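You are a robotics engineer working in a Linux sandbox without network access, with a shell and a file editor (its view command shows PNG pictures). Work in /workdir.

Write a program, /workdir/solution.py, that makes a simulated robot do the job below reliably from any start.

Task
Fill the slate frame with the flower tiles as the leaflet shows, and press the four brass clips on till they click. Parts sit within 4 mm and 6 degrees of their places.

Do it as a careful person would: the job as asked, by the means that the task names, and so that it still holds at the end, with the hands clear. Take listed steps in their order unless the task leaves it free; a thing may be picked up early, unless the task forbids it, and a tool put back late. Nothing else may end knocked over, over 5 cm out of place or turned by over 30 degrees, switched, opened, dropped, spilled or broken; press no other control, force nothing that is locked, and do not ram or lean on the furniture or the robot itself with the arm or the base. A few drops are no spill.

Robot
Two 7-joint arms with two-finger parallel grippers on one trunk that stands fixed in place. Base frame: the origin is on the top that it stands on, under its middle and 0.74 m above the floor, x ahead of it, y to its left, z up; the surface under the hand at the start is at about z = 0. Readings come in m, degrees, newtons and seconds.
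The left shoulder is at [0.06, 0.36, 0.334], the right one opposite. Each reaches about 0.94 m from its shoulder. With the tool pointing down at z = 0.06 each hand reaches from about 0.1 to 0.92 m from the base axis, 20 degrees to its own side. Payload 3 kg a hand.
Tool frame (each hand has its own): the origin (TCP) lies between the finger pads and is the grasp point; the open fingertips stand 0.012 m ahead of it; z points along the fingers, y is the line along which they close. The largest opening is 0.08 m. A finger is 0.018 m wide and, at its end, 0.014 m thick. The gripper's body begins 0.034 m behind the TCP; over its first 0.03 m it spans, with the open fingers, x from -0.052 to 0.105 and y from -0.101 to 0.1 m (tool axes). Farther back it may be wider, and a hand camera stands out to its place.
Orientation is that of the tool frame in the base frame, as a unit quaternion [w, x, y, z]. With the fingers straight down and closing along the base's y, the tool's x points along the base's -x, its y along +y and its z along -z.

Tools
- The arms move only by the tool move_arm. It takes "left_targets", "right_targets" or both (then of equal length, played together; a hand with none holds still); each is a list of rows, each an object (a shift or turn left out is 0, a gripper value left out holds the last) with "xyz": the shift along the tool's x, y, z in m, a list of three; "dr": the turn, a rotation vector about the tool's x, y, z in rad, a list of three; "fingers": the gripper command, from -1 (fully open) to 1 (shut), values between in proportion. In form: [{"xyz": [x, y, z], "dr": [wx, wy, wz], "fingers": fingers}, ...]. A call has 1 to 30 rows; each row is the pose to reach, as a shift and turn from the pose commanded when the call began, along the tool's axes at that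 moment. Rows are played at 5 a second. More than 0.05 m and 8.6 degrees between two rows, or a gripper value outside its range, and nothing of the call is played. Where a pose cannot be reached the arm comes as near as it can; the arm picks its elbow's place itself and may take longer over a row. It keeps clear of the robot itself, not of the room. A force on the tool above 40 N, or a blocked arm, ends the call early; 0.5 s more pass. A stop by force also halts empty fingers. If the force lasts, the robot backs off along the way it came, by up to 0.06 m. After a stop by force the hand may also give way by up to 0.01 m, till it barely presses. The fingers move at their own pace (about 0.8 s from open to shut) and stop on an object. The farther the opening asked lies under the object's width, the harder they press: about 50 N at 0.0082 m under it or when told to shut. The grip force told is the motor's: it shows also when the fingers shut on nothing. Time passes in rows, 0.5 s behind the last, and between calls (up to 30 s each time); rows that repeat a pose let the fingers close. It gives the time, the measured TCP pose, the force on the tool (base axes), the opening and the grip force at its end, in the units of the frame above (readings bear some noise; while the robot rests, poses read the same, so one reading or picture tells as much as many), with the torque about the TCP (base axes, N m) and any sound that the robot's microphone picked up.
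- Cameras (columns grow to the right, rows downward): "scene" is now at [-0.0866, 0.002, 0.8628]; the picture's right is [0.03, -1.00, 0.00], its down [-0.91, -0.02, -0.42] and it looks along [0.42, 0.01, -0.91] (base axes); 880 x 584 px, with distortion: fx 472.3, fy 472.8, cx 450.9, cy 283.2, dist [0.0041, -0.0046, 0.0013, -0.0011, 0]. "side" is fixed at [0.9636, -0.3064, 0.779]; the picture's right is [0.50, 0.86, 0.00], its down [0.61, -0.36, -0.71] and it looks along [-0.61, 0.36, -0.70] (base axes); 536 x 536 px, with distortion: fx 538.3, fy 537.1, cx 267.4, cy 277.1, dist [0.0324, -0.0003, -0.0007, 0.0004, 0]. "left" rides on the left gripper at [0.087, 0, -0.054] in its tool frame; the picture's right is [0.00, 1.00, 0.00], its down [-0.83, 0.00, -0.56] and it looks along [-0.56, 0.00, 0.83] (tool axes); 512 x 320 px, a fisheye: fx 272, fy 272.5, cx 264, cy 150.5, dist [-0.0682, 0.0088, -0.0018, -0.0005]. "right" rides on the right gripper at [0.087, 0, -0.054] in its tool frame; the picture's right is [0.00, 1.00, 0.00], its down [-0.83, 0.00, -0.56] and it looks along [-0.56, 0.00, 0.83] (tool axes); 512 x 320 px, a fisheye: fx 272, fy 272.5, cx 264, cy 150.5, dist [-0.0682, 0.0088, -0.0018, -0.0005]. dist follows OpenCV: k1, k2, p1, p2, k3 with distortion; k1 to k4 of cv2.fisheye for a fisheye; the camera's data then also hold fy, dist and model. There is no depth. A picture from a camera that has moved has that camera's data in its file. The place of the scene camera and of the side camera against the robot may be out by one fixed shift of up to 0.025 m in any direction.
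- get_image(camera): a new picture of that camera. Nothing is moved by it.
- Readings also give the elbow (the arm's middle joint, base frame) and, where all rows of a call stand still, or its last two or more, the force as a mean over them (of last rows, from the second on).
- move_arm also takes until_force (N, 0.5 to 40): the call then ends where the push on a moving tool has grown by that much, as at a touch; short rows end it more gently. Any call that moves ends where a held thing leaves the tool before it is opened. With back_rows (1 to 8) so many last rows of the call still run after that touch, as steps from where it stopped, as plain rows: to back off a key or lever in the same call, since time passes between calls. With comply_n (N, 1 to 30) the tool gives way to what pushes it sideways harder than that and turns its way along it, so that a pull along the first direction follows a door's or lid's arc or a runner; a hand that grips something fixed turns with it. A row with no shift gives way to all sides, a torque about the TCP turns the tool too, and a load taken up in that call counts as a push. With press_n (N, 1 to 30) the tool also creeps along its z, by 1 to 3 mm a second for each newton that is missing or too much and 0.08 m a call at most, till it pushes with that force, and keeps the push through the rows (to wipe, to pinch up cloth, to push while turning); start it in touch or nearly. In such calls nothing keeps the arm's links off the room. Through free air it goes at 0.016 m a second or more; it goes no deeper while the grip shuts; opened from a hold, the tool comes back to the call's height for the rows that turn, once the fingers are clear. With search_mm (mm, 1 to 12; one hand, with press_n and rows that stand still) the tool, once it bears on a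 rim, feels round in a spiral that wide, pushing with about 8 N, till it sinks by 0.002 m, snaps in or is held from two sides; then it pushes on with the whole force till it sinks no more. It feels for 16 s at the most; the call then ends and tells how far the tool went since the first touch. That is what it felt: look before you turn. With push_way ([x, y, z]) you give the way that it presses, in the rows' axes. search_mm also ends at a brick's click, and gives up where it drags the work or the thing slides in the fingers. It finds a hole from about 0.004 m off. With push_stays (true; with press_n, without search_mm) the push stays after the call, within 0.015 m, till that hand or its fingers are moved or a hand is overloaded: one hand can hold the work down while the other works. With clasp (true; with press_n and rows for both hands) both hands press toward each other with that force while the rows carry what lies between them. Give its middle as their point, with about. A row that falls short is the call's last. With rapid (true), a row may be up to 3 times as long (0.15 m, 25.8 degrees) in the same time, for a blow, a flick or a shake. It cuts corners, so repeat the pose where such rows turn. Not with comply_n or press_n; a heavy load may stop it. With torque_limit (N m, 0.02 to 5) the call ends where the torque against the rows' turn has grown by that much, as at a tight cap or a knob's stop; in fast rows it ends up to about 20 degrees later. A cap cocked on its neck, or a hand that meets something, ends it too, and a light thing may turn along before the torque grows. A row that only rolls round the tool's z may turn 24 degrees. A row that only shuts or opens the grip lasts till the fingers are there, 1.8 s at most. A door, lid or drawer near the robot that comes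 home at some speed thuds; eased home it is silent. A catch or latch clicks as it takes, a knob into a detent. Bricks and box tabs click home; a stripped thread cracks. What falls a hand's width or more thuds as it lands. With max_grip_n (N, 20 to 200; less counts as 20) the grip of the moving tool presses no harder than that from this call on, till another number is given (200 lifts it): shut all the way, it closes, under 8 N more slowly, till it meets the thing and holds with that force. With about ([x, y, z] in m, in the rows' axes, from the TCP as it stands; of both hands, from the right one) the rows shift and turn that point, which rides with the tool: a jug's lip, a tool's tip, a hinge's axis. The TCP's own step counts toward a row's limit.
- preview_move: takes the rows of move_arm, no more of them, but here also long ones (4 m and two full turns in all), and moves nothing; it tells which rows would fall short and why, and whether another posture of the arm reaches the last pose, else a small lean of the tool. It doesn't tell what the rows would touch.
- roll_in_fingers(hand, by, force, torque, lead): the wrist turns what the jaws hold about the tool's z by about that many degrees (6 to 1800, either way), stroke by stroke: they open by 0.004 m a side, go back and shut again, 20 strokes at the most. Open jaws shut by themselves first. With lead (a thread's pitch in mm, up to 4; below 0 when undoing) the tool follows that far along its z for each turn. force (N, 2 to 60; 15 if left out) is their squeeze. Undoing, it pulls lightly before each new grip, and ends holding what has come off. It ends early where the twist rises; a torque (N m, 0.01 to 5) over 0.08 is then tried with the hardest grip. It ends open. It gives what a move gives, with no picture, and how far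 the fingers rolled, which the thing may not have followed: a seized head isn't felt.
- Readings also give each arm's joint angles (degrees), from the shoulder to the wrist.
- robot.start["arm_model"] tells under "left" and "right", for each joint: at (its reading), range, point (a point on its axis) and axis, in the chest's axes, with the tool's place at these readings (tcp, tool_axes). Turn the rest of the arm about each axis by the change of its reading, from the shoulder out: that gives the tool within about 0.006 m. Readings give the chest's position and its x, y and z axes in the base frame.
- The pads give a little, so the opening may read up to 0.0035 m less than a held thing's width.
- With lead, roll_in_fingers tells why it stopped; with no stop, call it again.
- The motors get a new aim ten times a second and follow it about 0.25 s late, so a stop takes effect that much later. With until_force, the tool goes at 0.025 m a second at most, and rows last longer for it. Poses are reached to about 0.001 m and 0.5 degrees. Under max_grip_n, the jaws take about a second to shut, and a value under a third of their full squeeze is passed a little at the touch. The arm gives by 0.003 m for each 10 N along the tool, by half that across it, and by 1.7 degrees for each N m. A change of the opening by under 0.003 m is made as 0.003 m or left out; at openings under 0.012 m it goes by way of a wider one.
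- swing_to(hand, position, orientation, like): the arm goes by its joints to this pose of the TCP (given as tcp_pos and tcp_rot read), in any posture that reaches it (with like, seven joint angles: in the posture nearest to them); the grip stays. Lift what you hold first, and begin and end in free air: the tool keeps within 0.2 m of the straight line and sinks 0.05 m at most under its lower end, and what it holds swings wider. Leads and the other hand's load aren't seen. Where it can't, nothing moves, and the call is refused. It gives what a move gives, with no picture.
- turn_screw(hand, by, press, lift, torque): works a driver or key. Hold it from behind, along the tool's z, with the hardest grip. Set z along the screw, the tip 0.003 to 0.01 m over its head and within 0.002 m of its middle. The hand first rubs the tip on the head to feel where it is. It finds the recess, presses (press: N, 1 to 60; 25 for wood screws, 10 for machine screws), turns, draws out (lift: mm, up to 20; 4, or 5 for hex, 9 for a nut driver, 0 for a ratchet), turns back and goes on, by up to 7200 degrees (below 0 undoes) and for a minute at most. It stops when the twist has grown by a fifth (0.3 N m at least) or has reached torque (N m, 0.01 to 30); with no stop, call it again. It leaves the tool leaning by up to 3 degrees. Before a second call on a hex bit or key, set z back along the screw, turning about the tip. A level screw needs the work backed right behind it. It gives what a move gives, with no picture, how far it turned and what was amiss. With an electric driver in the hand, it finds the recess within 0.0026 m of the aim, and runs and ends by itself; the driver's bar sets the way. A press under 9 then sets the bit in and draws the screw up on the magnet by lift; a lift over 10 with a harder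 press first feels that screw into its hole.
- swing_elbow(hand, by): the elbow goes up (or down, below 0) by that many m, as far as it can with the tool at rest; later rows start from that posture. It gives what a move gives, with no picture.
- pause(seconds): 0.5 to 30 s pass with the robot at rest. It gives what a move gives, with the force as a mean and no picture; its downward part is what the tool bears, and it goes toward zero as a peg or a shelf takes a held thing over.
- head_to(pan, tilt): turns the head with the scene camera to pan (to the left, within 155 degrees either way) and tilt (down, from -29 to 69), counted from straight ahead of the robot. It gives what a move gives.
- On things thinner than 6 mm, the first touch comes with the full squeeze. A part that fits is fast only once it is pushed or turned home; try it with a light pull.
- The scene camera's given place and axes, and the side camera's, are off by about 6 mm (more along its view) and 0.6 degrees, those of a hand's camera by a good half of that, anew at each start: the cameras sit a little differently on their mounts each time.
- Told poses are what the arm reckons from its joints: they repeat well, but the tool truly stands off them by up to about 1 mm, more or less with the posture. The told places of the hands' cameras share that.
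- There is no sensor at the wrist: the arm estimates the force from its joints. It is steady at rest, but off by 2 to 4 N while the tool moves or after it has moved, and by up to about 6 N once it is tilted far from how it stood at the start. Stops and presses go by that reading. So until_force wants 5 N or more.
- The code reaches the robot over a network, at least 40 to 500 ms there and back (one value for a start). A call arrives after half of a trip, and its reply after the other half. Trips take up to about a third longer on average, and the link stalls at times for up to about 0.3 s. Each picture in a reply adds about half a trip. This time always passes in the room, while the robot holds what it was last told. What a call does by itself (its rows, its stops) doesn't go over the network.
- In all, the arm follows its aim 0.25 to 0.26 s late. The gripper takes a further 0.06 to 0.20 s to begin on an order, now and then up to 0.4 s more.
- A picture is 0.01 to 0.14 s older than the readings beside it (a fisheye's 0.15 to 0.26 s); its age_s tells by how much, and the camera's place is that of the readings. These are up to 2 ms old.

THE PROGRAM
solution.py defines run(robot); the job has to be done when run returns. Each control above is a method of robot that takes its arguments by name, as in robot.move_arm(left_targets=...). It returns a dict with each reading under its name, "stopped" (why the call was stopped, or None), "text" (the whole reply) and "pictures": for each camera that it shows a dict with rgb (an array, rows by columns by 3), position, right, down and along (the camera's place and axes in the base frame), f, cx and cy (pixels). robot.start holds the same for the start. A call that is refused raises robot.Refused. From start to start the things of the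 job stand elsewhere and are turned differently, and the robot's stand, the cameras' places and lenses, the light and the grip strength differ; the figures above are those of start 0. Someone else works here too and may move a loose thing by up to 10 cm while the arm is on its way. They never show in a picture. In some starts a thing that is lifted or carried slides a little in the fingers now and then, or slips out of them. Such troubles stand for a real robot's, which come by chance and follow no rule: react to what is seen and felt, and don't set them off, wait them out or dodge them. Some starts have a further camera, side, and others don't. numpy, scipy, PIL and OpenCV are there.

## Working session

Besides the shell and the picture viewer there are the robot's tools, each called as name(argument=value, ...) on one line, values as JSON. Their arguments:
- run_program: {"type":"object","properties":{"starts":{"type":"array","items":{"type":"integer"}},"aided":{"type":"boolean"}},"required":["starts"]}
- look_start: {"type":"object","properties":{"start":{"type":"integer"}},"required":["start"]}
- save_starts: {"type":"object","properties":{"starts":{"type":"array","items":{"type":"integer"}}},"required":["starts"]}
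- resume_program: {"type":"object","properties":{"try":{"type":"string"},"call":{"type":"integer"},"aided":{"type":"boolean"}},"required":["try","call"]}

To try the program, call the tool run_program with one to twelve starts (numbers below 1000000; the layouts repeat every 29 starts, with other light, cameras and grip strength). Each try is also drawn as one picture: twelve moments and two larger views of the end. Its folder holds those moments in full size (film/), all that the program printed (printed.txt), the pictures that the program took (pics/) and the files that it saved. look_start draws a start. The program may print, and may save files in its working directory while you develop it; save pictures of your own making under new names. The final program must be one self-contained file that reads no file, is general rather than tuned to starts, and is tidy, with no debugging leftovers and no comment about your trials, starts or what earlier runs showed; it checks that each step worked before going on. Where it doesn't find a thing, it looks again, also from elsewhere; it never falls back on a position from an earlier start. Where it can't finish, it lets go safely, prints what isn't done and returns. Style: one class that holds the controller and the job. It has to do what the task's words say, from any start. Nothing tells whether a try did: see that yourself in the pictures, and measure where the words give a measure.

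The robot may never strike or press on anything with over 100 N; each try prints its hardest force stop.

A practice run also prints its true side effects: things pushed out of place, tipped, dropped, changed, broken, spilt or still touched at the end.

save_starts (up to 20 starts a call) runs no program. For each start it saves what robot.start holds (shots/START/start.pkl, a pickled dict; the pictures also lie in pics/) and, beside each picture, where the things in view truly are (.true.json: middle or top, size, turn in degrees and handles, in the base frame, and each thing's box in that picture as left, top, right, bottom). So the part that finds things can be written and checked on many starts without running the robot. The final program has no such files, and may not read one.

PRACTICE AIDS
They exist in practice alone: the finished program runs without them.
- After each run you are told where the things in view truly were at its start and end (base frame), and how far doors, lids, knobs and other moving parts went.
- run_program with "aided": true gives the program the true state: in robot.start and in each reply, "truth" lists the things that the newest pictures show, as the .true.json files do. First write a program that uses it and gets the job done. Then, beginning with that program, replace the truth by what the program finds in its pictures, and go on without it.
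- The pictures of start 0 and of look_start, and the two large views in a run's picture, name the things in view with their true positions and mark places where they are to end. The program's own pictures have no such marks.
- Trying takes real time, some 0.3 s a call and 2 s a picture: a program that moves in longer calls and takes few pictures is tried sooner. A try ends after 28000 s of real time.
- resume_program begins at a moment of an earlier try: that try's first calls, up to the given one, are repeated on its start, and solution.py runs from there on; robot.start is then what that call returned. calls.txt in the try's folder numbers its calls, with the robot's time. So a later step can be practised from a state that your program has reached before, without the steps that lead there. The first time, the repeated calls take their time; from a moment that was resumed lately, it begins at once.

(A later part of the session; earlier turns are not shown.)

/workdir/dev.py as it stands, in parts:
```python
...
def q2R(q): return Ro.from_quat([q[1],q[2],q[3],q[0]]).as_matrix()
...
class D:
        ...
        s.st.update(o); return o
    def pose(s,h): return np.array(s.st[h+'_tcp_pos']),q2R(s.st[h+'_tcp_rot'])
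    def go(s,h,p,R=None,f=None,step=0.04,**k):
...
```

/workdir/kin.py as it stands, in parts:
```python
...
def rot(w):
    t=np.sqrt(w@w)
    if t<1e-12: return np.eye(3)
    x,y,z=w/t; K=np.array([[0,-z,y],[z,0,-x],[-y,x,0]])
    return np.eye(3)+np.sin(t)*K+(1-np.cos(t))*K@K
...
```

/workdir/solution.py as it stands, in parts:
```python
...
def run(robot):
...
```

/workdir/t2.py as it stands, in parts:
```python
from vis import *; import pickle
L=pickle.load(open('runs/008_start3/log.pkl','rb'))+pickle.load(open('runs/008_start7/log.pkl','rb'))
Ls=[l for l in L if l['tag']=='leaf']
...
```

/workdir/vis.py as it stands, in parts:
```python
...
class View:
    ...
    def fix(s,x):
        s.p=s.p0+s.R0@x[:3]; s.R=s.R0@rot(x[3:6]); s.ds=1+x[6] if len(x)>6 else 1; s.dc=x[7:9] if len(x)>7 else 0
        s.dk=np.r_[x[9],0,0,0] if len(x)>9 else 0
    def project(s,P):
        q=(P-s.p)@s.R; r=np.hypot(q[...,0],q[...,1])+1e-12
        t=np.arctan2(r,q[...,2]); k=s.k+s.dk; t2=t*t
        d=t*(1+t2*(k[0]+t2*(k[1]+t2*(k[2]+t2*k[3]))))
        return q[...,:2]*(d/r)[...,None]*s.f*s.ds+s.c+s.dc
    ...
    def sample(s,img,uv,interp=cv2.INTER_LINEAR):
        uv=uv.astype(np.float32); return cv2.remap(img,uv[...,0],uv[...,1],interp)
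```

View /workdir/v/a.png

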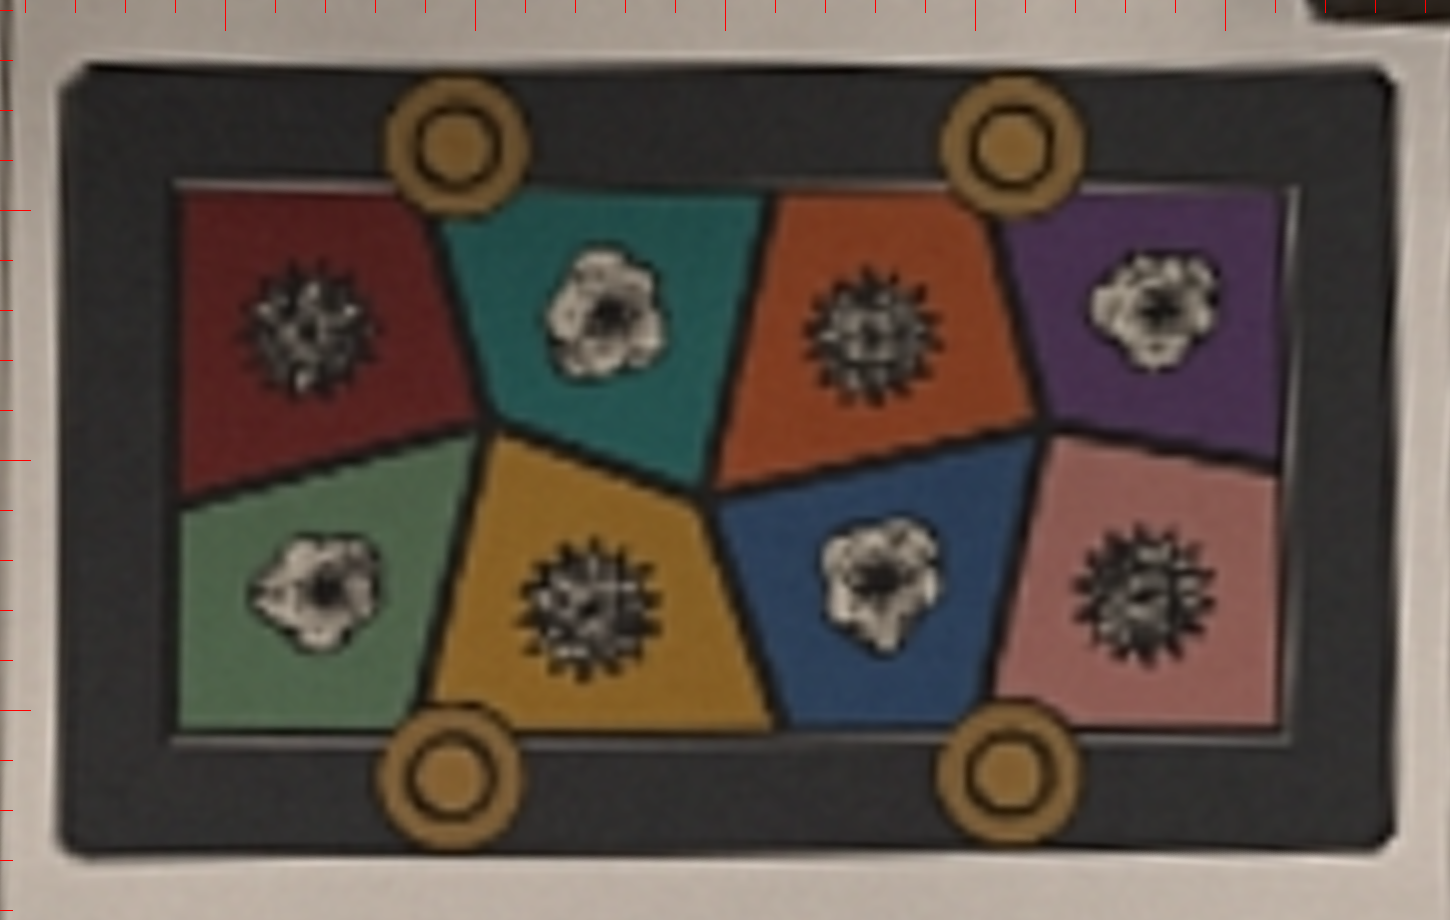

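```bash
cd /workdir; cat >> vis.py <<'E'
def finger_mask(v,tp,tR,w,grow=0.003):
    m=np.zeros(v.rgb.shape[:2],np.uint8)
    for s in (-1,1):
        for (z0,z1,x,o) in ((-.008,.012,.009,.014),(-.034,-.008,.011,.028)):
            P=np.array([[a*(x+grow),s*(w/2+b),z] for a in(-1,1) for b in np.linspace(-grow,o+grow,4) for z in np.linspace(z0-grow,z1+grow,4)])
            cv2.fillConvexPoly(m,cv2.convexHull(v.project(tp+P@tR.T).astype(np.int32)),1)
    P=np.array([[.022,y,-.031] for y in np.linspace(-.11,.11,21)]+[[.022,y,-.08] for y in np.linspace(.11,-.11,21)])
    cv2.fillPoly(m,[v.project(tp+P@tR.T).astype(np.int32)],1)
    Y,X=np.mgrid[:m.shape[0],:m.shape[1]]
    m[np.hypot((X-v.c[0])/v.f[0],(Y-v.c[1])/v.f[1])>.97]=1
    m[:3]=m[-3:]=1;m[:,:3]=m[:,-3:]=1
    return m
def edges(v,P,T,O,W,wl=1.,img=None,want=None):
    """P points, T tangents, O outward dirs; returns uv found, normal, strength"""
    uv=v.project(P); t=v.project(P+1e-4*T)-uv; t/=np.linalg.norm(t,axis=1)[:,None]
    n=np.c_[-t[:,1],t[:,0]]; n*=np.sign(((v.project(P+1e-4*O)-uv)*n).sum(1))[:,None]
    s=np.arange(-W-1.5,W+1.6,.5)
    img=v.rgb.astype('f4') if img is None else img
    pr=sum(v.sample(img,uv[:,None]+s[:,None]*n[:,None]+k*t[:,None],cv2.INTER_CUBIC) for k in(-1,0,1))/3
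    if pr.ndim==2: pr=pr[...,None]
    g=pr[:,4:]-pr[:,:-4]
    g=np.linalg.norm(g,axis=2) if want is None else np.maximum((g*np.asarray(want).reshape(-1,1,g.shape[2])).sum(2),0)
    s=s[2:-2]; i=1+np.argmax((g*np.exp(-.5*(s/W)**2))[:,1:-1],1); r=np.arange(len(P))
    a,b,c=g[r,i-1],g[r,i],g[r,i+1]; ok=(b>=a)&(b>=c)
    off=s[i]+.25*np.clip((a-c)/np.minimum(a-2*b+c,-1e-6),-1,1)
    h,w=v.mask.shape; u=np.rint(uv).astype(int)
    ok&=v.mask[np.clip(u[:,1],0,h-1),np.clip(u[:,0],0,w-1)]==0
    return uv+off[:,None]*n,n,b*ok
def load(run,cam=None,tag=None):
    import pickle
    V=[]
    for l in pickle.load(open(f'/workdir/runs/{run}/log.pkl','rb')):
        h=l['cam']
        if h=='scene' or (cam and h!=cam) or (tag and l['tag'] not in tag): continue
        v=View(l['pic']); v.tag=l['tag']; v.cam=h; v.truth=l['truth']; v.tp=np.array(l['st'][h+'_tcp_pos']); v.tR=q2R(l['st'][h+'_tcp_rot']); v.w=l['st'][h+'_grip_width']
        v.mask=finger_mask(v,v.tp,v.tR,v.w); V.append(v)
    return V
E
cat > t3.py <<'E'
from vis import *; import sys,pickle
from scipy.optimize import least_squares
def model(g):
    # list of (A,B,outward,kind)
    a,b,h,ia,ib,ih=g; E=[]
    for sx in(-1,1):
        E+=[([sx*a,-b+.008],[sx*a,b-.008],[sx,0,0],'o'),([-a+.008,sx*b],[a-.008,sx*b],[0,sx,0],'o'),([sx*ia,-ib+.004],[sx*ia,ib-.004],[sx,0,0],'i'),([-ia+.004,sx*ib],[ia-.004,sx*ib],[0,sx,0],'i')]
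    return E
def pts(g,e,z,n=40):
    A,B,O,k=model(g)[e]; t=np.linspace(0,1,n)[:,None]
    return np.c_[np.array(A)*(1-t)+np.array(B)*t,np.full(n,(0,g[2],g[5])[z])]
def calib(run,cam,free,show=False):
    V=load(run,cam,['frame']); T=[t for t in V[0].truth if 'slate' in t['name']][0]
    x=np.r_[np.zeros(10),T['centre'][:2],.012,0,0,np.radians(T['yaw']),.134,.08,.024,.113,.057,.024]
    sg=np.r_[[.004]*3,[.008]*3,(.02,4,4,.01) if free else [1e-7]*4,[.01]*3,.02,.02,.05,[.003]*6]; x0=x.copy()
    for W in (14,8,4,2.5,2.5):
        M=[]; R=rot(np.r_[x[13:15],0])@rot(np.r_[0,0,x[15]])
        for iv,v in enumerate(V):
            v.fix(x[:10]); c=(v.p-x[10:13])@R
            for e,(A,B,O,k) in enumerate(model(x[16:])):
                out=(c[:2]-A)@O[:2]
                if k=='i' and (out<.02 or W>5): continue
                z=2 if k=='i' else 0 if out>0 else 1
                if z==0 and out<.02: continue
                P=pts(x[16:],e,z); t=np.r_[np.array(B)-A,0]
                uv,n,s=edges(v,x[10:13]+P@R.T,R@t/np.linalg.norm(t),R@O,W,want=[.7,.3,0] if k=='o' else [.3,.3,.3])
                ok=s>(12 if k=='o' else 4)
                if ok.any(): M.append((iv,e,z,ok,uv[ok],n[ok]))
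        def res(x,split=False):
            R=rot(np.r_[x[13:15],0])@rot(np.r_[0,0,x[15]]); r=[]
            for v in V: v.fix(x[:10])
            for iv,e,z,ok,uv,n in M: r.append(((V[iv].project(x[10:13]+pts(x[16:],e,z)[ok]@R.T)-uv)*n).sum(1))
            return r if split else np.concatenate(r+[(x-x0)/sg*.5])
        x=least_squares(res,x,x_scale=sg,loss='cauchy',f_scale=max(.5,W/5),max_nfev=15).x
    r=res(x,True); np.set_printoptions(precision=2,suppress=True,linewidth=200)
    print(run,cam,'cam',x[:3]*1e3,np.degrees(x[3:6]),x[6:10]*[100,1,1,100],'frame',(x[10:13]-x0[10:13])*1e3,np.degrees(x[13:16]-x0[13:16]),'geo',x[16:]*1e3,'mad %.2f'%np.median(np.abs(np.concatenate(r))),'within %.2f'%np.median(np.concatenate([np.abs(a-np.median(a)) for a in r])))
    if show:
        I=[]
        for iv in (0,4,7,10):
            v=V[iv]; im=cv2.resize(v.rgb[:,:,::-1],None,fx=1.5,fy=1.5); im[cv2.resize(v.mask,None,fx=1.5,fy=1.5)>0,2]=150
            for (jv,e,z,ok,uv,n),a in zip(M,r):
                if jv==iv:
                    for p,q,b in zip(uv,n,a): p=(p+.5)*1.5-.5; cv2.line(im,tuple(np.rint(p).astype(int)),tuple(np.rint(p+q*b*20).astype(int)),(0,255,0),1)
            I.append(im)
        cv2.imwrite('v/a.png',np.vstack([np.hstack(I[:2]),np.hstack(I[2:])]))
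    return x
if __name__=='__main__':
  C={}
  for run in('008_start3','008_start7','007_start26','007_start7'):
    for cam in('right','left'):
        C[run,cam]=calib(run,cam,0,run=='008_start3' and cam=='right')
        if run[2]=='8': calib(run,cam,1)
  pickle.dump(C,open('cal.pkl','wb'))
E
time python3 t3.py
```

```text
008_start3 right cam [ 2.32  0.16 -1.59] [-0.22 -0.02  0.5 ] [ 0. -0.  0.  0.] frame [-0.35 -0.03 -1.11] [0.04 0.03 0.12] geo [133.8   79.89  24.07 112.02  56.5   23.83] mad 0.28 within 0.12
008_start3 right cam [ 2.46  0.22 -1.79] [-0.8   0.14  0.48] [-0.03  0.91  2.82  0.11] frame [-0.35 -0.11 -1.01] [ 0.1  -0.01  0.15] geo [134.    80.08  23.73 112.12  56.81  24.18] mad 0.27 within 0.13
008_start3 left cam [ 0.37  1.86 -0.37] [-0.13  0.38 -0.  ] [ 0. -0. -0.  0.] frame [-0.21 -1.49  2.14] [-0.09  0.04 -0.16] geo [132.71  79.17  24.14 112.71  56.17  24.04] mad 0.22 within 0.09
008_start3 left cam [ 0.49  1.21 -1.23] [-0.19  0.36 -0.01] [ 0.88  0.06 -0.64 -0.77] frame [-0.23 -1.55  0.75] [-0.05  0.07 -0.17] geo [132.26  78.86  25.72 112.34  55.53  22.44] mad 0.21 within 0.11
008_start7 right cam [-1.21  3.15  2.04] [0.2  0.22 0.25] [-0.  0. -0. -0.] frame [ 0.14 -0.36  0.05] [-0.04 -0.08 -0.04] geo [133.36  79.68  24.92 113.    56.07  23.09] mad 0.16 within 0.09
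008_start7 right cam [-1.07  3.6   2.68] [0.28 0.78 0.28] [-0.4   2.57  0.12  0.22] frame [ 0.15 -0.34  1.  ] [-0.03 -0.1  -0.05] geo [133.47  79.72  23.95 113.04  56.29  24.14] mad 0.18 within 0.09
008_start7 left cam [-2.33  1.78 -6.97] [0.31 0.37 0.66] [-0.  0. -0. -0.] frame [ 0.83 -0.21  2.53] [ 0.05 -0.23  0.13] geo [133.35  79.64  22.46 113.45  57.78  28.09] mad 0.18 within 0.10
008_start7 left cam [-2.49  1.53 -6.34] [0.48 0.32 0.69] [ 0.12 -0.39 -1.07 -0.43] frame [ 0.81 -0.18  2.58] [ 0.01 -0.23  0.11] geo [133.11  79.4   22.34 112.91  57.26  26.62] mad 0.17 within 0.11
007_start26 right cam [-3.81  0.76  3.57] [-0.21 -0.07 -0.2 ] [ 0. -0.  0. -0.] frame [-0.28 -0.55  0.49] [-0.15 -0.08 -0.08] geo [133.38  79.62  23.32 113.1   56.73  24.73] mad 0.14 within 0.11
007_start26 left cam [2.36 1.8  1.43] [0.07 0.17 0.05] [-0.  0.  0. -0.] frame [ 0.27  0.29 -2.11] [-0.02 -0.    0.02] geo [135.2   80.78  23.97 113.01  56.98  23.85] mad 0.11 within 0.09
007_start7 right cam [-1.59  3.03  2.38] [0.21 0.31 0.22] [-0.  0. -0. -0.] frame [ 0.25 -0.43 -0.81] [-0.01 -0.11  0.02] geo [133.34  79.62  25.5  112.97  55.72  22.34] mad 0.15 within 0.09
007_start7 left cam [-2.53  1.43 -6.19] [0.3  0.44 0.58] [-0.  0. -0. -0.] frame [ 0.93 -0.16 -1.18] [ 0.02 -0.14  0.21] geo [133.59  79.8   25.19 111.29  55.43  22.64] mad 0.17 within 0.09
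real	0m28.355s
user	0m48.281s
sys	0m0.381s
```

View /workdir/v/a.png

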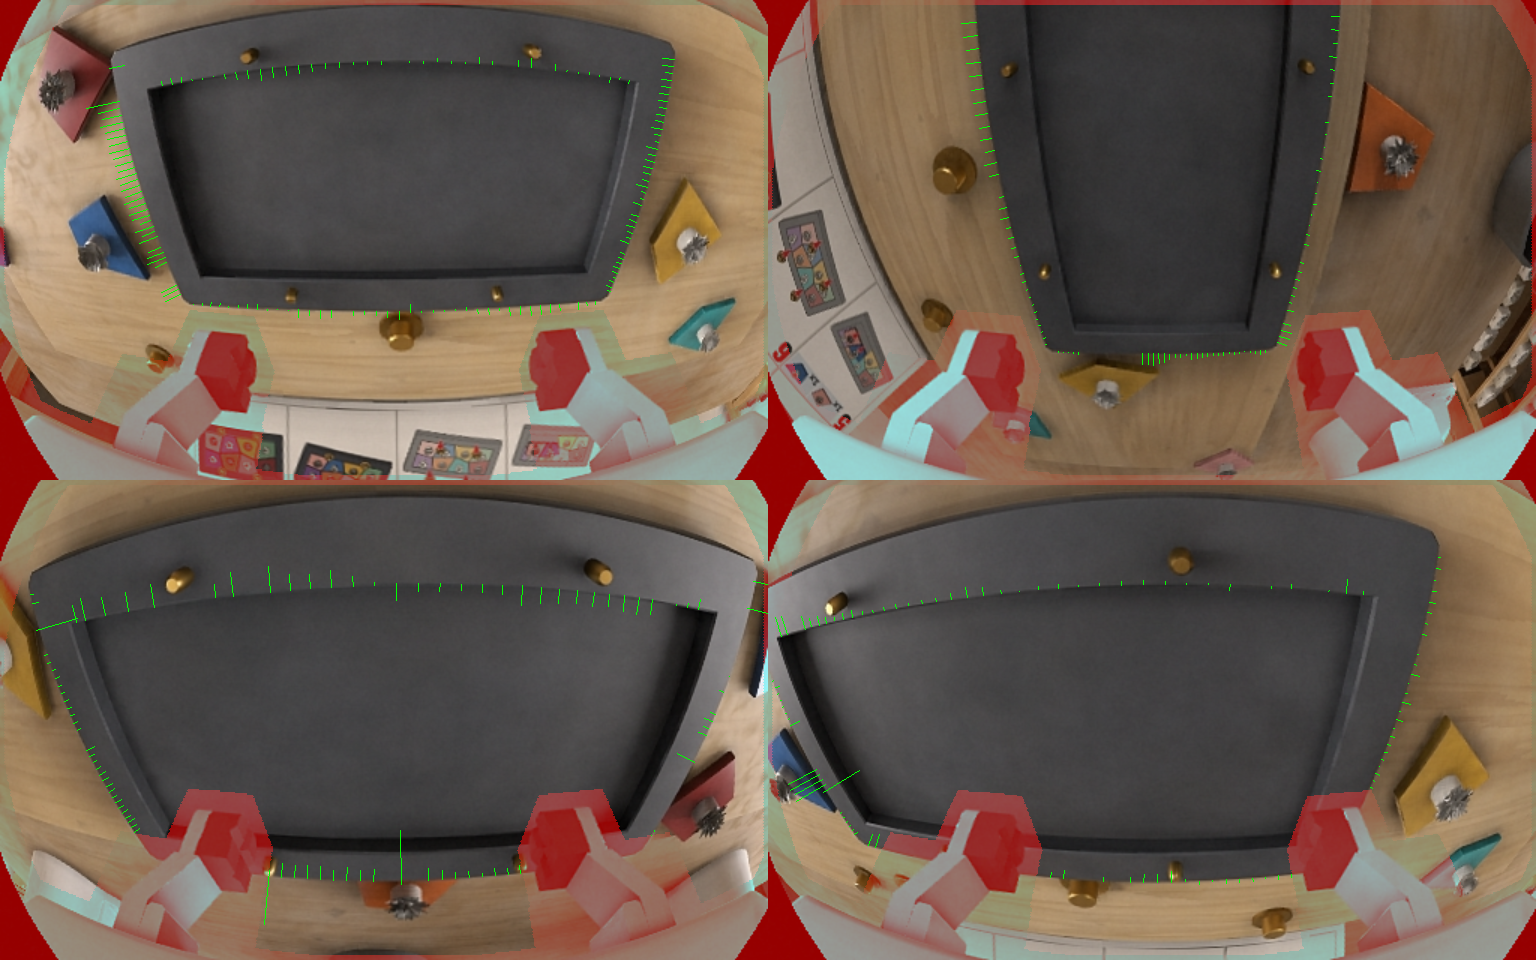

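```bash
cd /workdir
sed -i 's/\[.01\]\*3,.02,.02,.05,\[.003\]\*6\]; x0=x.copy()/[.01]*3,.02,.02,.05,[1e-7]*6]; x[16:]=[.1337,.0797,.024,.113,.057,.024]; x0=x.copy()/; s/^        if run\[2\]==.8.: calib.*$//' t3.py; python3 t3.py | cut -c1-175
cat > t4.py <<'E'
from vis import *; import pickle
from scipy.optimize import least_squares
np.set_printoptions(precision=2,suppress=True,linewidth=200)
C=pickle.load(open('cal.pkl','rb'))
TOP=[(-112,56),(-60,56),(9.5,56),(52,56),(112,56)]; MID=[(-112,-9),(-47.5,8),(-3,-8),(63.5,7),(112,-2)]; BOT=[(-112,-56),(-61,-56),(12,-56),(51.5,-56),(112,-56)]
CELL={}
for i,n in enumerate(['red','teal','orange','purple']): CELL[n]=np.array([MID[i],MID[i+1],TOP[i+1],TOP[i]])/1e3
for i,n in enumerate(['green','yellow','blue','pink']): CELL[n]=np.array([BOT[i],BOT[i+1],MID[i+1],MID[i]])/1e3
def inset(P,g):
    d=np.roll(P,-1,0)-P; n=np.c_[d[:,1],-d[:,0]]; n/=np.linalg.norm(n,axis=1)[:,None]; c=(n*P).sum(1)-g
    return np.array([np.linalg.solve(n[[i-1,i]],c[[i-1,i]]) for i in range(4)])
def fit(run,cam,name,show=None):
    V=load(run,cam,[name])
    if len(V)<4: return
    T=[t for t in V[0].truth if name in t['name']][0]
    for v in V: v.fix(C[run,cam][:10])
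    P0=inset(CELL[name],.001); mid=(P0.min(0)+P0.max(0))/2
    R=rot(np.r_[0,0,np.radians(T['yaw'])]); o=np.r_[T['centre'][:2],0.012 if T['centre'][2]>.02 else 0]
    x=np.r_[(P0-mid).ravel(),0,.008,np.zeros(3*len(V))]; x0=x.copy(); sg=np.r_[[.003]*8,.002,.0005,[.0002]*3*len(V)]
    t=np.linspace(.1,.9,25)[:,None]
    def pts(x,iv,e,top):
        Q=x[:8].reshape(4,2); return o+x[10+3*iv:13+3*iv]+np.c_[Q[e]*(1-t)+Q[(e+1)%4]*t,np.full(25,x[8]+top*x[9])]@R.T
    for W in(8,5,3,2,2):
        M=[];Q=x[:8].reshape(4,2)
        for iv,v in enumerate(V):
            c=(v.p-o)@R
            for e in range(4):
                d=np.r_[Q[(e+1)%4]-Q[e],0]; d/=np.linalg.norm(d); O=np.r_[d[1],-d[0],0]
                out=(c[:2]-Q[e])@O[:2]; top=out<0
                if abs(out)<.012: continue
                uv,n,s=edges(v,pts(x,iv,e,top),R@d,R@O,W,img=v.feat*np.float32([1,1,.3]))
                ok=s>.05
                if ok.sum()>3:M.append((iv,e,top,ok,uv[ok],n[ok]))
        def res(x,sp=0):
            r=[((V[iv].project(pts(x,iv,e,top)[ok])-uv)*n).sum(1) for iv,e,top,ok,uv,n in M]
            return r if sp else np.concatenate(r+[(x-x0)/sg*.7])
        x=least_squares(res,x,x_scale=sg,loss='cauchy',f_scale=max(.4,W/5),max_nfev=12).x
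    r=res(x,1); Q=x[:8].reshape(4,2)
    print(run,cam,name,(Q+mid).ravel()*1e3,'z',x[8:10]*1e3,'size',np.ptp(Q,axis=0)*1e3,T['size'][:2],'mad %.2f'%np.median(np.abs(np.concatenate(r))))
    # knob picture: mean over views on planes
    X,Y=np.meshgrid(np.arange(-200,200)/5e3,-np.arange(-200,200)/5e3)
    im=np.mean([v.sample(v.rgb,v.project(o+x[10+3*iv:13+3*iv]+np.dstack([X,Y,0*X+x[8]+x[9]])@R.T),cv2.INTER_CUBIC) for iv,v in enumerate(V)],0)
    return Q+mid,x,im.astype('u1'),V,o,R,mid
if __name__=='__main__':
  out={}
  for name in CELL:
    for run,cam in C:
        f=fit(run,cam,name)
        if f: out.setdefault(name,[]).append(f)
  pickle.dump({k:[(f[0],f[1],f[4],f[5],f[6]) for f in v] for k,v in out.items()},open('tiles.pkl','wb'))
  I=[v[0][2][:,:,::-1] for v in out.values()]
  cv2.imwrite('v/a.png',np.vstack([np.hstack(I[:4]),np.hstack(I[4:])]))
E
python3 t4.py
```

```text
008_start3 right cam [ 2.31 -0.04 -2.33] [-0.31 -0.01  0.49] [ 0.  0.  0. -0.] frame [-0.39  0.2  -0.23] [-0.07  0.04  0.12] geo [133.7  79.7  24.  113.   57.   24. ] mad 0.31
008_start3 left cam [ 0.55  1.03 -1.3 ] [-0.28  0.35 -0.04] [ 0.  0.  0. -0.] frame [-0.16 -1.21  1.77] [-0.26 -0.   -0.12] geo [133.7  79.7  24.  113.   57.   24. ] mad 0.22 
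008_start7 right cam [-1.21  2.79  1.38] [0.11 0.23 0.26] [-0.  0. -0. -0.] frame [ 0.11 -0.27  1.15] [-0.07 -0.13 -0.05] geo [133.7  79.7  24.  113.   57.   24. ] mad 0.19 wi
008_start7 left cam [-2.32  1.14 -8.39] [0.1  0.36 0.67] [ 0.  0. -0. -0.] frame [ 0.83 -0.26  1.86] [ 0.06 -0.25  0.12] geo [133.7  79.7  24.  113.   57.   24. ] mad 0.19 wit
007_start26 right cam [-3.87  0.28  2.81] [-0.35 -0.06 -0.2 ] [ 0. -0. -0. -0.] frame [-0.28 -0.69  0.09] [-0.08 -0.05 -0.08] geo [133.7  79.7  24.  113.   57.   24. ] mad 0.1
007_start26 left cam [2.47 2.21 1.  ] [-0.05  0.14  0.05] [ 0.  0.  0. -0.] frame [0.29 0.28 0.44] [-0.03  0.    0.  ] geo [133.7  79.7  24.  113.   57.   24. ] mad 0.14 withi
007_start7 right cam [-1.67  2.65  1.81] [0.13 0.33 0.2 ] [-0.  0. -0. -0.] frame [ 0.23 -0.44  0.76] [-0.01 -0.14  0.04] geo [133.7  79.7  24.  113.   57.   24. ] mad 0.17 wi
007_start7 left cam [-2.54  0.98 -7.53] [0.14 0.44 0.55] [ 0.  0. -0. -0.] frame [ 0.85 -0.23  1.08] [ 0.06 -0.21  0.21] geo [133.7  79.7  24.  113.   57.   24. ] mad 0.18 wit
008_start3 left red [-110.73   -7.73  -48.5     8.33  -61.91   56.24 -110.16   56.63] z [2.69 5.11] size [62.24 64.36] [0.062, 0.064] mad 0.09
008_start3 left teal [-45.16   8.13  -3.5   -7.51  10.33  55.   -58.84  55.04] z [2.14 6.04] size [69.17 62.55] [0.07, 0.063] mad 0.09
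007_start7 left teal [-46.34   9.56  -5.13  -5.44   7.57  55.62 -60.11  55.14] z [3.26 6.08] size [67.68 61.06] [0.07, 0.063] mad 0.10
008_start3 right orange [-3.46 -7.31 64.98  7.58 51.57 56.1  10.26 56.  ] z [1.21 5.79] size [68.44 63.41] [0.068, 0.063] mad 0.13
007_start26 right orange [-2.11 -6.51 64.22  7.7  52.35 54.08 11.48 53.99] z [0.11 7.71] size [66.33 60.59] [0.068, 0.063] mad 0.09
008_start3 right purple [ 66.13   8.75 113.07   0.04 113.18  55.51  53.77  55.84] z [-1.5   8.01] size [59.41 55.8 ] [0.061, 0.057] mad 0.11
008_start7 right purple [ 64.14   8.01 112.19  -1.21 112.64  55.57  51.74  56.04] z [1.28 6.22] size [60.9  57.25] [0.061, 0.057] mad 0.11
008_start7 left green [-111.89  -56.5   -64.63  -56.77  -49.62    5.98 -111.59  -10.49] z [1.56 6.65] size [62.27 62.76] [0.062, 0.063] mad 0.10
007_start26 left yellow [-60.73 -55.54  11.26 -55.78  -4.87  -9.52 -45.98   6.13] z [0.07 8.04] size [71.99 61.91] [0.074, 0.063] mad 0.15
007_start26 right blue [ 13.44 -56.34  49.73 -56.5   63.64   4.94  -3.12  -9.69] z [0.51 6.64] size [66.76 61.44] [0.068, 0.062] mad 0.11
007_start7 right blue [ 12.92 -55.53  50.27 -55.29  63.78   6.51  -4.03  -8.39] z [1.54 5.57] size [67.81 62.04] [0.068, 0.062] mad 0.09
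007_start26 right pink [ 49.62 -56.13 112.46 -56.75 113.01  -3.02  64.34   6.53] z [0.71 5.79] size [63.38 63.28] [0.062, 0.062] mad 0.11
```

View /workdir/v/a.png

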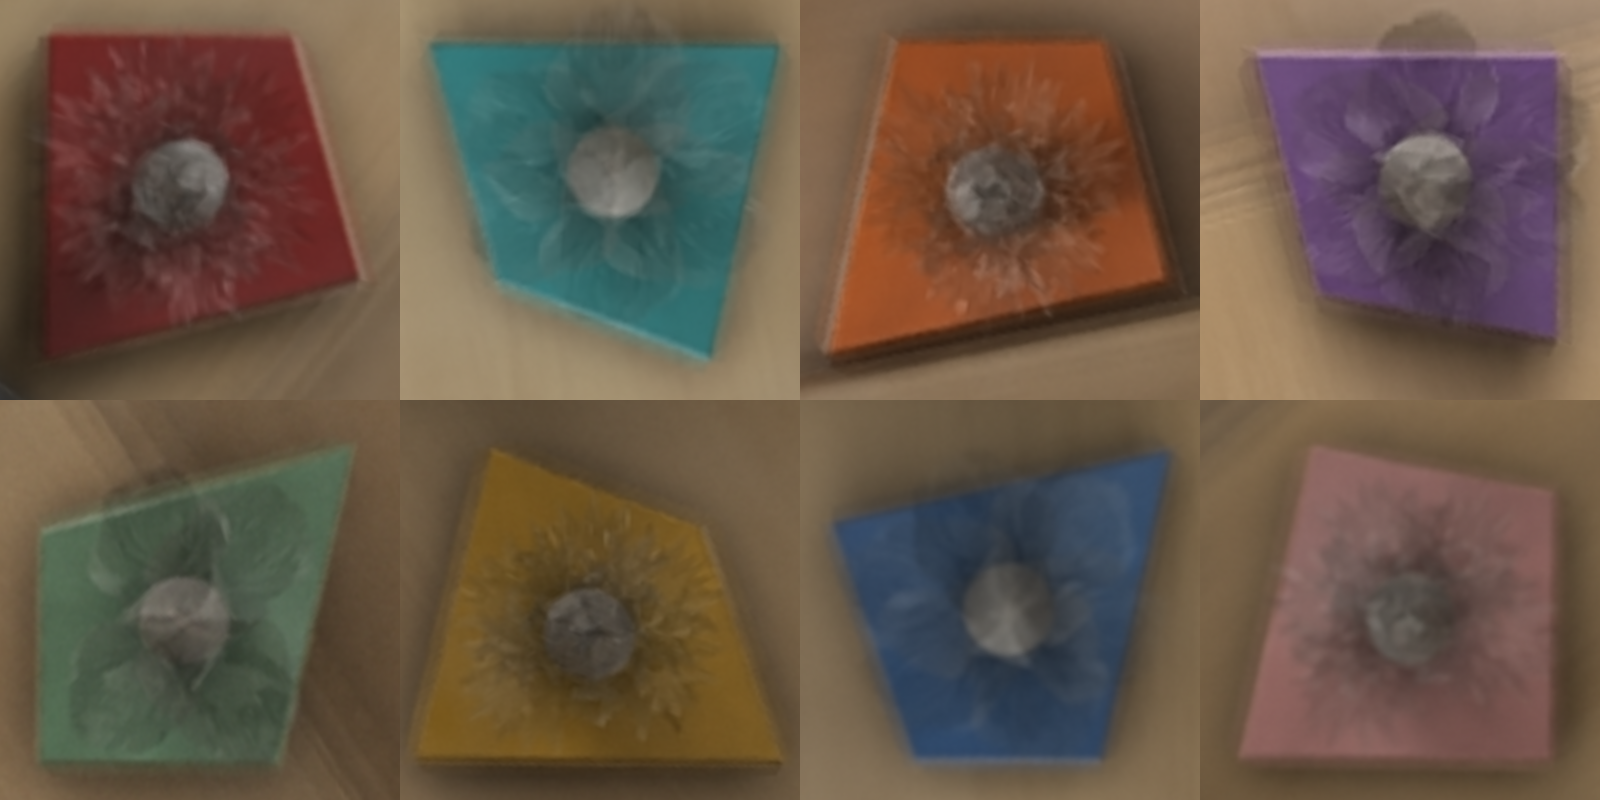

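```bash
cd /workdir; cat > t5.py <<'E'
import pickle,numpy as np
from t4 import inset,TOP,MID,BOT
from scipy.optimize import least_squares
np.set_printoptions(precision=2,suppress=True,linewidth=200)
T=pickle.load(open('tiles.pkl','rb'))
SZ=dict(green=(62,63),yellow=(74,63),blue=(68,62),pink=(62,62),red=(62,64),teal=(70,63),orange=(68,63),purple=(61,57))
def cells(x):
    A,B=x[-3:-1]
    top=np.c_[np.r_[-A,x[0:3],A],np.full(5,B)]; bot=np.c_[np.r_[-A,x[3:6],A],np.full(5,-B)]; mid=np.c_[np.r_[-A,x[6:9],A],x[9:14]]
    C={}
    for i,n in enumerate(['red','teal','orange','purple']): C[n]=np.array([mid[i],mid[i+1],top[i+1],top[i]])
    for i,n in enumerate(['green','yellow','blue','pink']): C[n]=np.array([bot[i],bot[i+1],mid[i+1],mid[i]])
    return {k:inset(v,x[-1]) for k,v in C.items()}
def res(x,show=0):
    C=cells(x); r=[]
    for n,F in T.items():
        a=C[n]@[1,1j]; a=a-a.mean()
        for f in F:
            b=f[0]@[1e3,1e3j]; b=b-b.mean(); s=np.vdot(b,a)/np.vdot(b,b); e=b*s-a; r+=list(e.real/.25)+list(e.imag/.25)
            if show: print(n,'scale %.3f rot %.2f'%(abs(s),np.degrees(np.angle(s))),np.abs(e),np.ptp(C[n],axis=0),SZ[n])
        r+=list((np.ptp(C[n],axis=0)-SZ[n])/.3)
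    return np.r_[r,(x[-3]-112)*W,(x[-2]-56)*W]
x=np.r_[[p[0] for p in TOP[1:4]],[p[0] for p in BOT[1:4]],[p[0] for p in MID[1:4]],[p[1] for p in MID],112,56,.7]
for W in (0.01,100):
    x=least_squares(res,x).x; print(x)
res(x,1)
E
python3 t5.py
cat > t6.py <<'E'
from vis import *; import pickle
C=pickle.load(open('cal.pkl','rb'))
I=[]
run,cam='007_start26','left'
def rect(v,o,R,X,Y,z): return v.sample(v.rgb,v.project(o+np.dstack([X,Y,0*X+z])@R.T),cv2.INTER_CUBIC)
rows=[]
for run,cam in(('008_start7','right'),('008_start3','left')):
    x=C[run,cam]; V=load(run,cam,['frame']); R=rot(np.r_[x[13:15],0])@rot(np.r_[0,0,x[15]])
    for v in V:v.fix(x[:10])
    X,Y=np.meshgrid(np.arange(-100,100)/1e4,-np.arange(-100,100)/1e4)
    I=[]
    for z in(.024,.033):
      for a,b in((-56,64),(56,64),(-56,-64),(56,-64)):
        ims=[]
        for v in V:
            u=np.rint(v.project(x[10:13]+R@[a/1e3,b/1e3,z])).astype(int)
            if 0<u[0]<512 and 0<u[1]<320 and not v.mask[u[1],u[0]]: ims.append(rect(v,x[10:13],R,X+a/1e3,Y+b/1e3,z))
        im=np.clip(np.mean(ims,0)*1.5,0,255).astype('u1'); cv2.circle(im,(100,100),30,(0,255,0),1); I.append(im)
    rows.append(np.hstack(I))
# clip
I=[]
run,cam='008_start3','right'; V=load(run,cam,['clip']); x=C[run,cam]
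for v in V:v.fix(x[:10])
for k in (0,2,4):
    v=V[k]; o=np.array([.44,-.016,.012]); u=v.project(o+[0,0,.006]).astype(int)-50
    im=cv2.resize(v.rgb[u[1]:u[1]+100,u[0]:u[0]+100],None,fx=4,fy=4,interpolation=cv2.INTER_CUBIC)
    t=np.linspace(0,2*np.pi,40)
    for r,z in((.015,0),(.015,.002),(.008,.016)):
        for p in v.project(o+np.c_[r*np.cos(t),r*np.sin(t),0*t+z]): cv2.circle(im,tuple(np.rint((p-u+.5)*4-.5).astype(int)),1,(0,0,255),-1)
    I.append(im)
I.append(np.zeros((400,400,3),'u1'))
rows.append(np.hstack(I))
# floor texture
I=[]
for run,cam in(('008_start7','right'),('008_start3','right')):
    x=C[run,cam]; V=load(run,cam,['frame']); R=rot(np.r_[x[13:15],0])@rot(np.r_[0,0,x[15]])
    X,Y=np.meshgrid(np.arange(-400,400)/3.6e3,-np.arange(-200,200)/3.6e3); A=[]
    for v in V[:7]:
        v.fix(x[:10]); g=np.log(rect(v,x[10:13],R,X,Y,.016).mean(2)+1.); A.append(cv2.GaussianBlur(g,(0,0),3)-cv2.GaussianBlur(g,(0,0),25))
    I.append(np.repeat(np.clip(128+np.median(A,0)*4000,0,255).astype('u1')[...,None],3,2))
rows.append(np.hstack(I))
cv2.imwrite('v/a.png',np.vstack(rows)[:,:,::-1])
E
python3 t6.py
```

```text
[-61.49   7.6   48.69 -62.25  10.79  47.55 -47.71  -5.94  61.32  -8.85   7.77  -7.71   6.95  -1.83 108.96  54.48  -0.31]
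[-63.22   7.78  50.05 -64.    11.02  48.89 -49.04  -6.15  63.03  -9.07   8.    -7.93   7.1   -1.94 112.    56.     0.43]
red scale 0.995 rot 0.62 [0.11 0.18 0.13 0.01] [61.98 64.07] (62, 64)
teal scale 1.009 rot 0.14 [0.08 0.12 0.13 0.08] [69.88 62.92] (70, 63)
teal scale 1.032 rot -0.42 [0.11 0.11 0.05 0.02] [69.88 62.92] (70, 63)
orange scale 0.996 rot -0.18 [0.03 0.2  0.31 0.19] [68.08 62.93] (68, 63)
orange scale 1.031 rot 0.27 [0.25 0.29 0.38 0.4 ] [68.08 62.93] (68, 63)
purple scale 1.025 rot 0.17 [0.08 0.04 0.07 0.09] [60.96 56.98] (61, 57)
purple scale 1.002 rot 0.42 [0.03 0.04 0.06 0.04] [60.96 56.98] (61, 57)
green scale 1.001 rot 0.32 [0.07 0.06 0.02 0.06] [61.94 62.96] (62, 63)
yellow scale 1.024 rot 0.33 [0.15 0.11 0.01 0.12] [73.87 62.99] (74, 63)
blue scale 1.016 rot 0.07 [0.14 0.27 0.2  0.14] [68.04 62.11] (68, 62)
blue scale 1.003 rot -0.22 [0.11 0.16 0.09 0.02] [68.04 62.11] (68, 62)
pink scale 0.990 rot 0.59 [0.02 0.05 0.06 0.03] [62.13 62.17] (62, 62)
```

View /workdir/v/a.png

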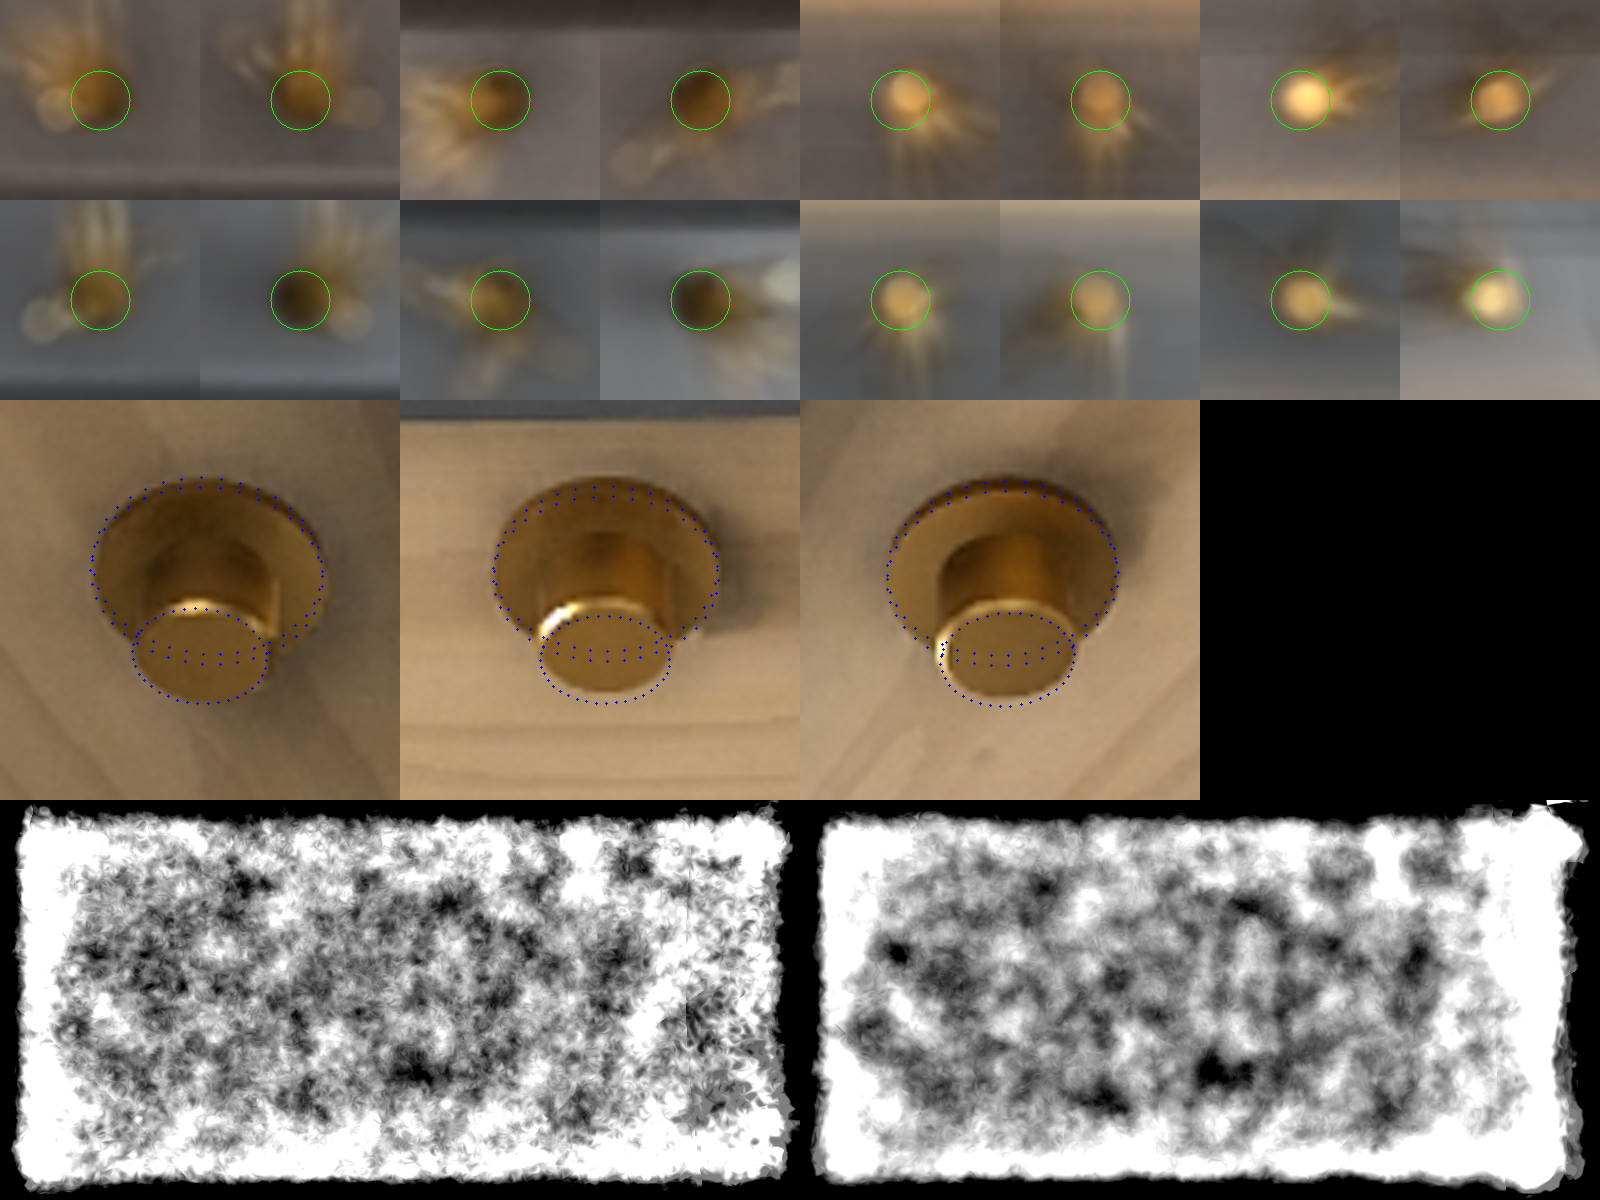

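```bash
cd /workdir
python3 - <<'E'
import pickle,json,cv2,numpy as np
I=[]
def proj(p,P):
    q=(np.array(P)-p['position'])@np.array([p['right'],p['down'],p['along']]).T
    return q[...,:2]/q[...,2:]*[p['f'],p['fy']]+[p['cx'],p['cy']]
D={}
for s in range(40):
    p=pickle.load(open(f'shots/{s}/start.pkl','rb'))['pictures']['scene']; T=json.load(open(f'shots/{s}/pics/000_scene.true.json'))['things']
    l=[t for t in T if 'leaflet' in t['name']][0]['centre']
    U,V=np.meshgrid(np.linspace(.23,-.23,230),np.linspace(.33,-.02,175))
    uv=proj(p,np.dstack([l[0]-.096+V*.574,l[1]+U,V*.819])).astype('f4')
    if s<29: I.append(cv2.remap(p['rgb'],uv[...,0],uv[...,1],cv2.INTER_CUBIC))
I.append(I[0]*0)
cv2.imwrite('v/a.png',np.vstack([np.hstack(I[i:i+6]) for i in range(0,30,6)])[:,:,::-1])
E
```

```text
(no output)
```

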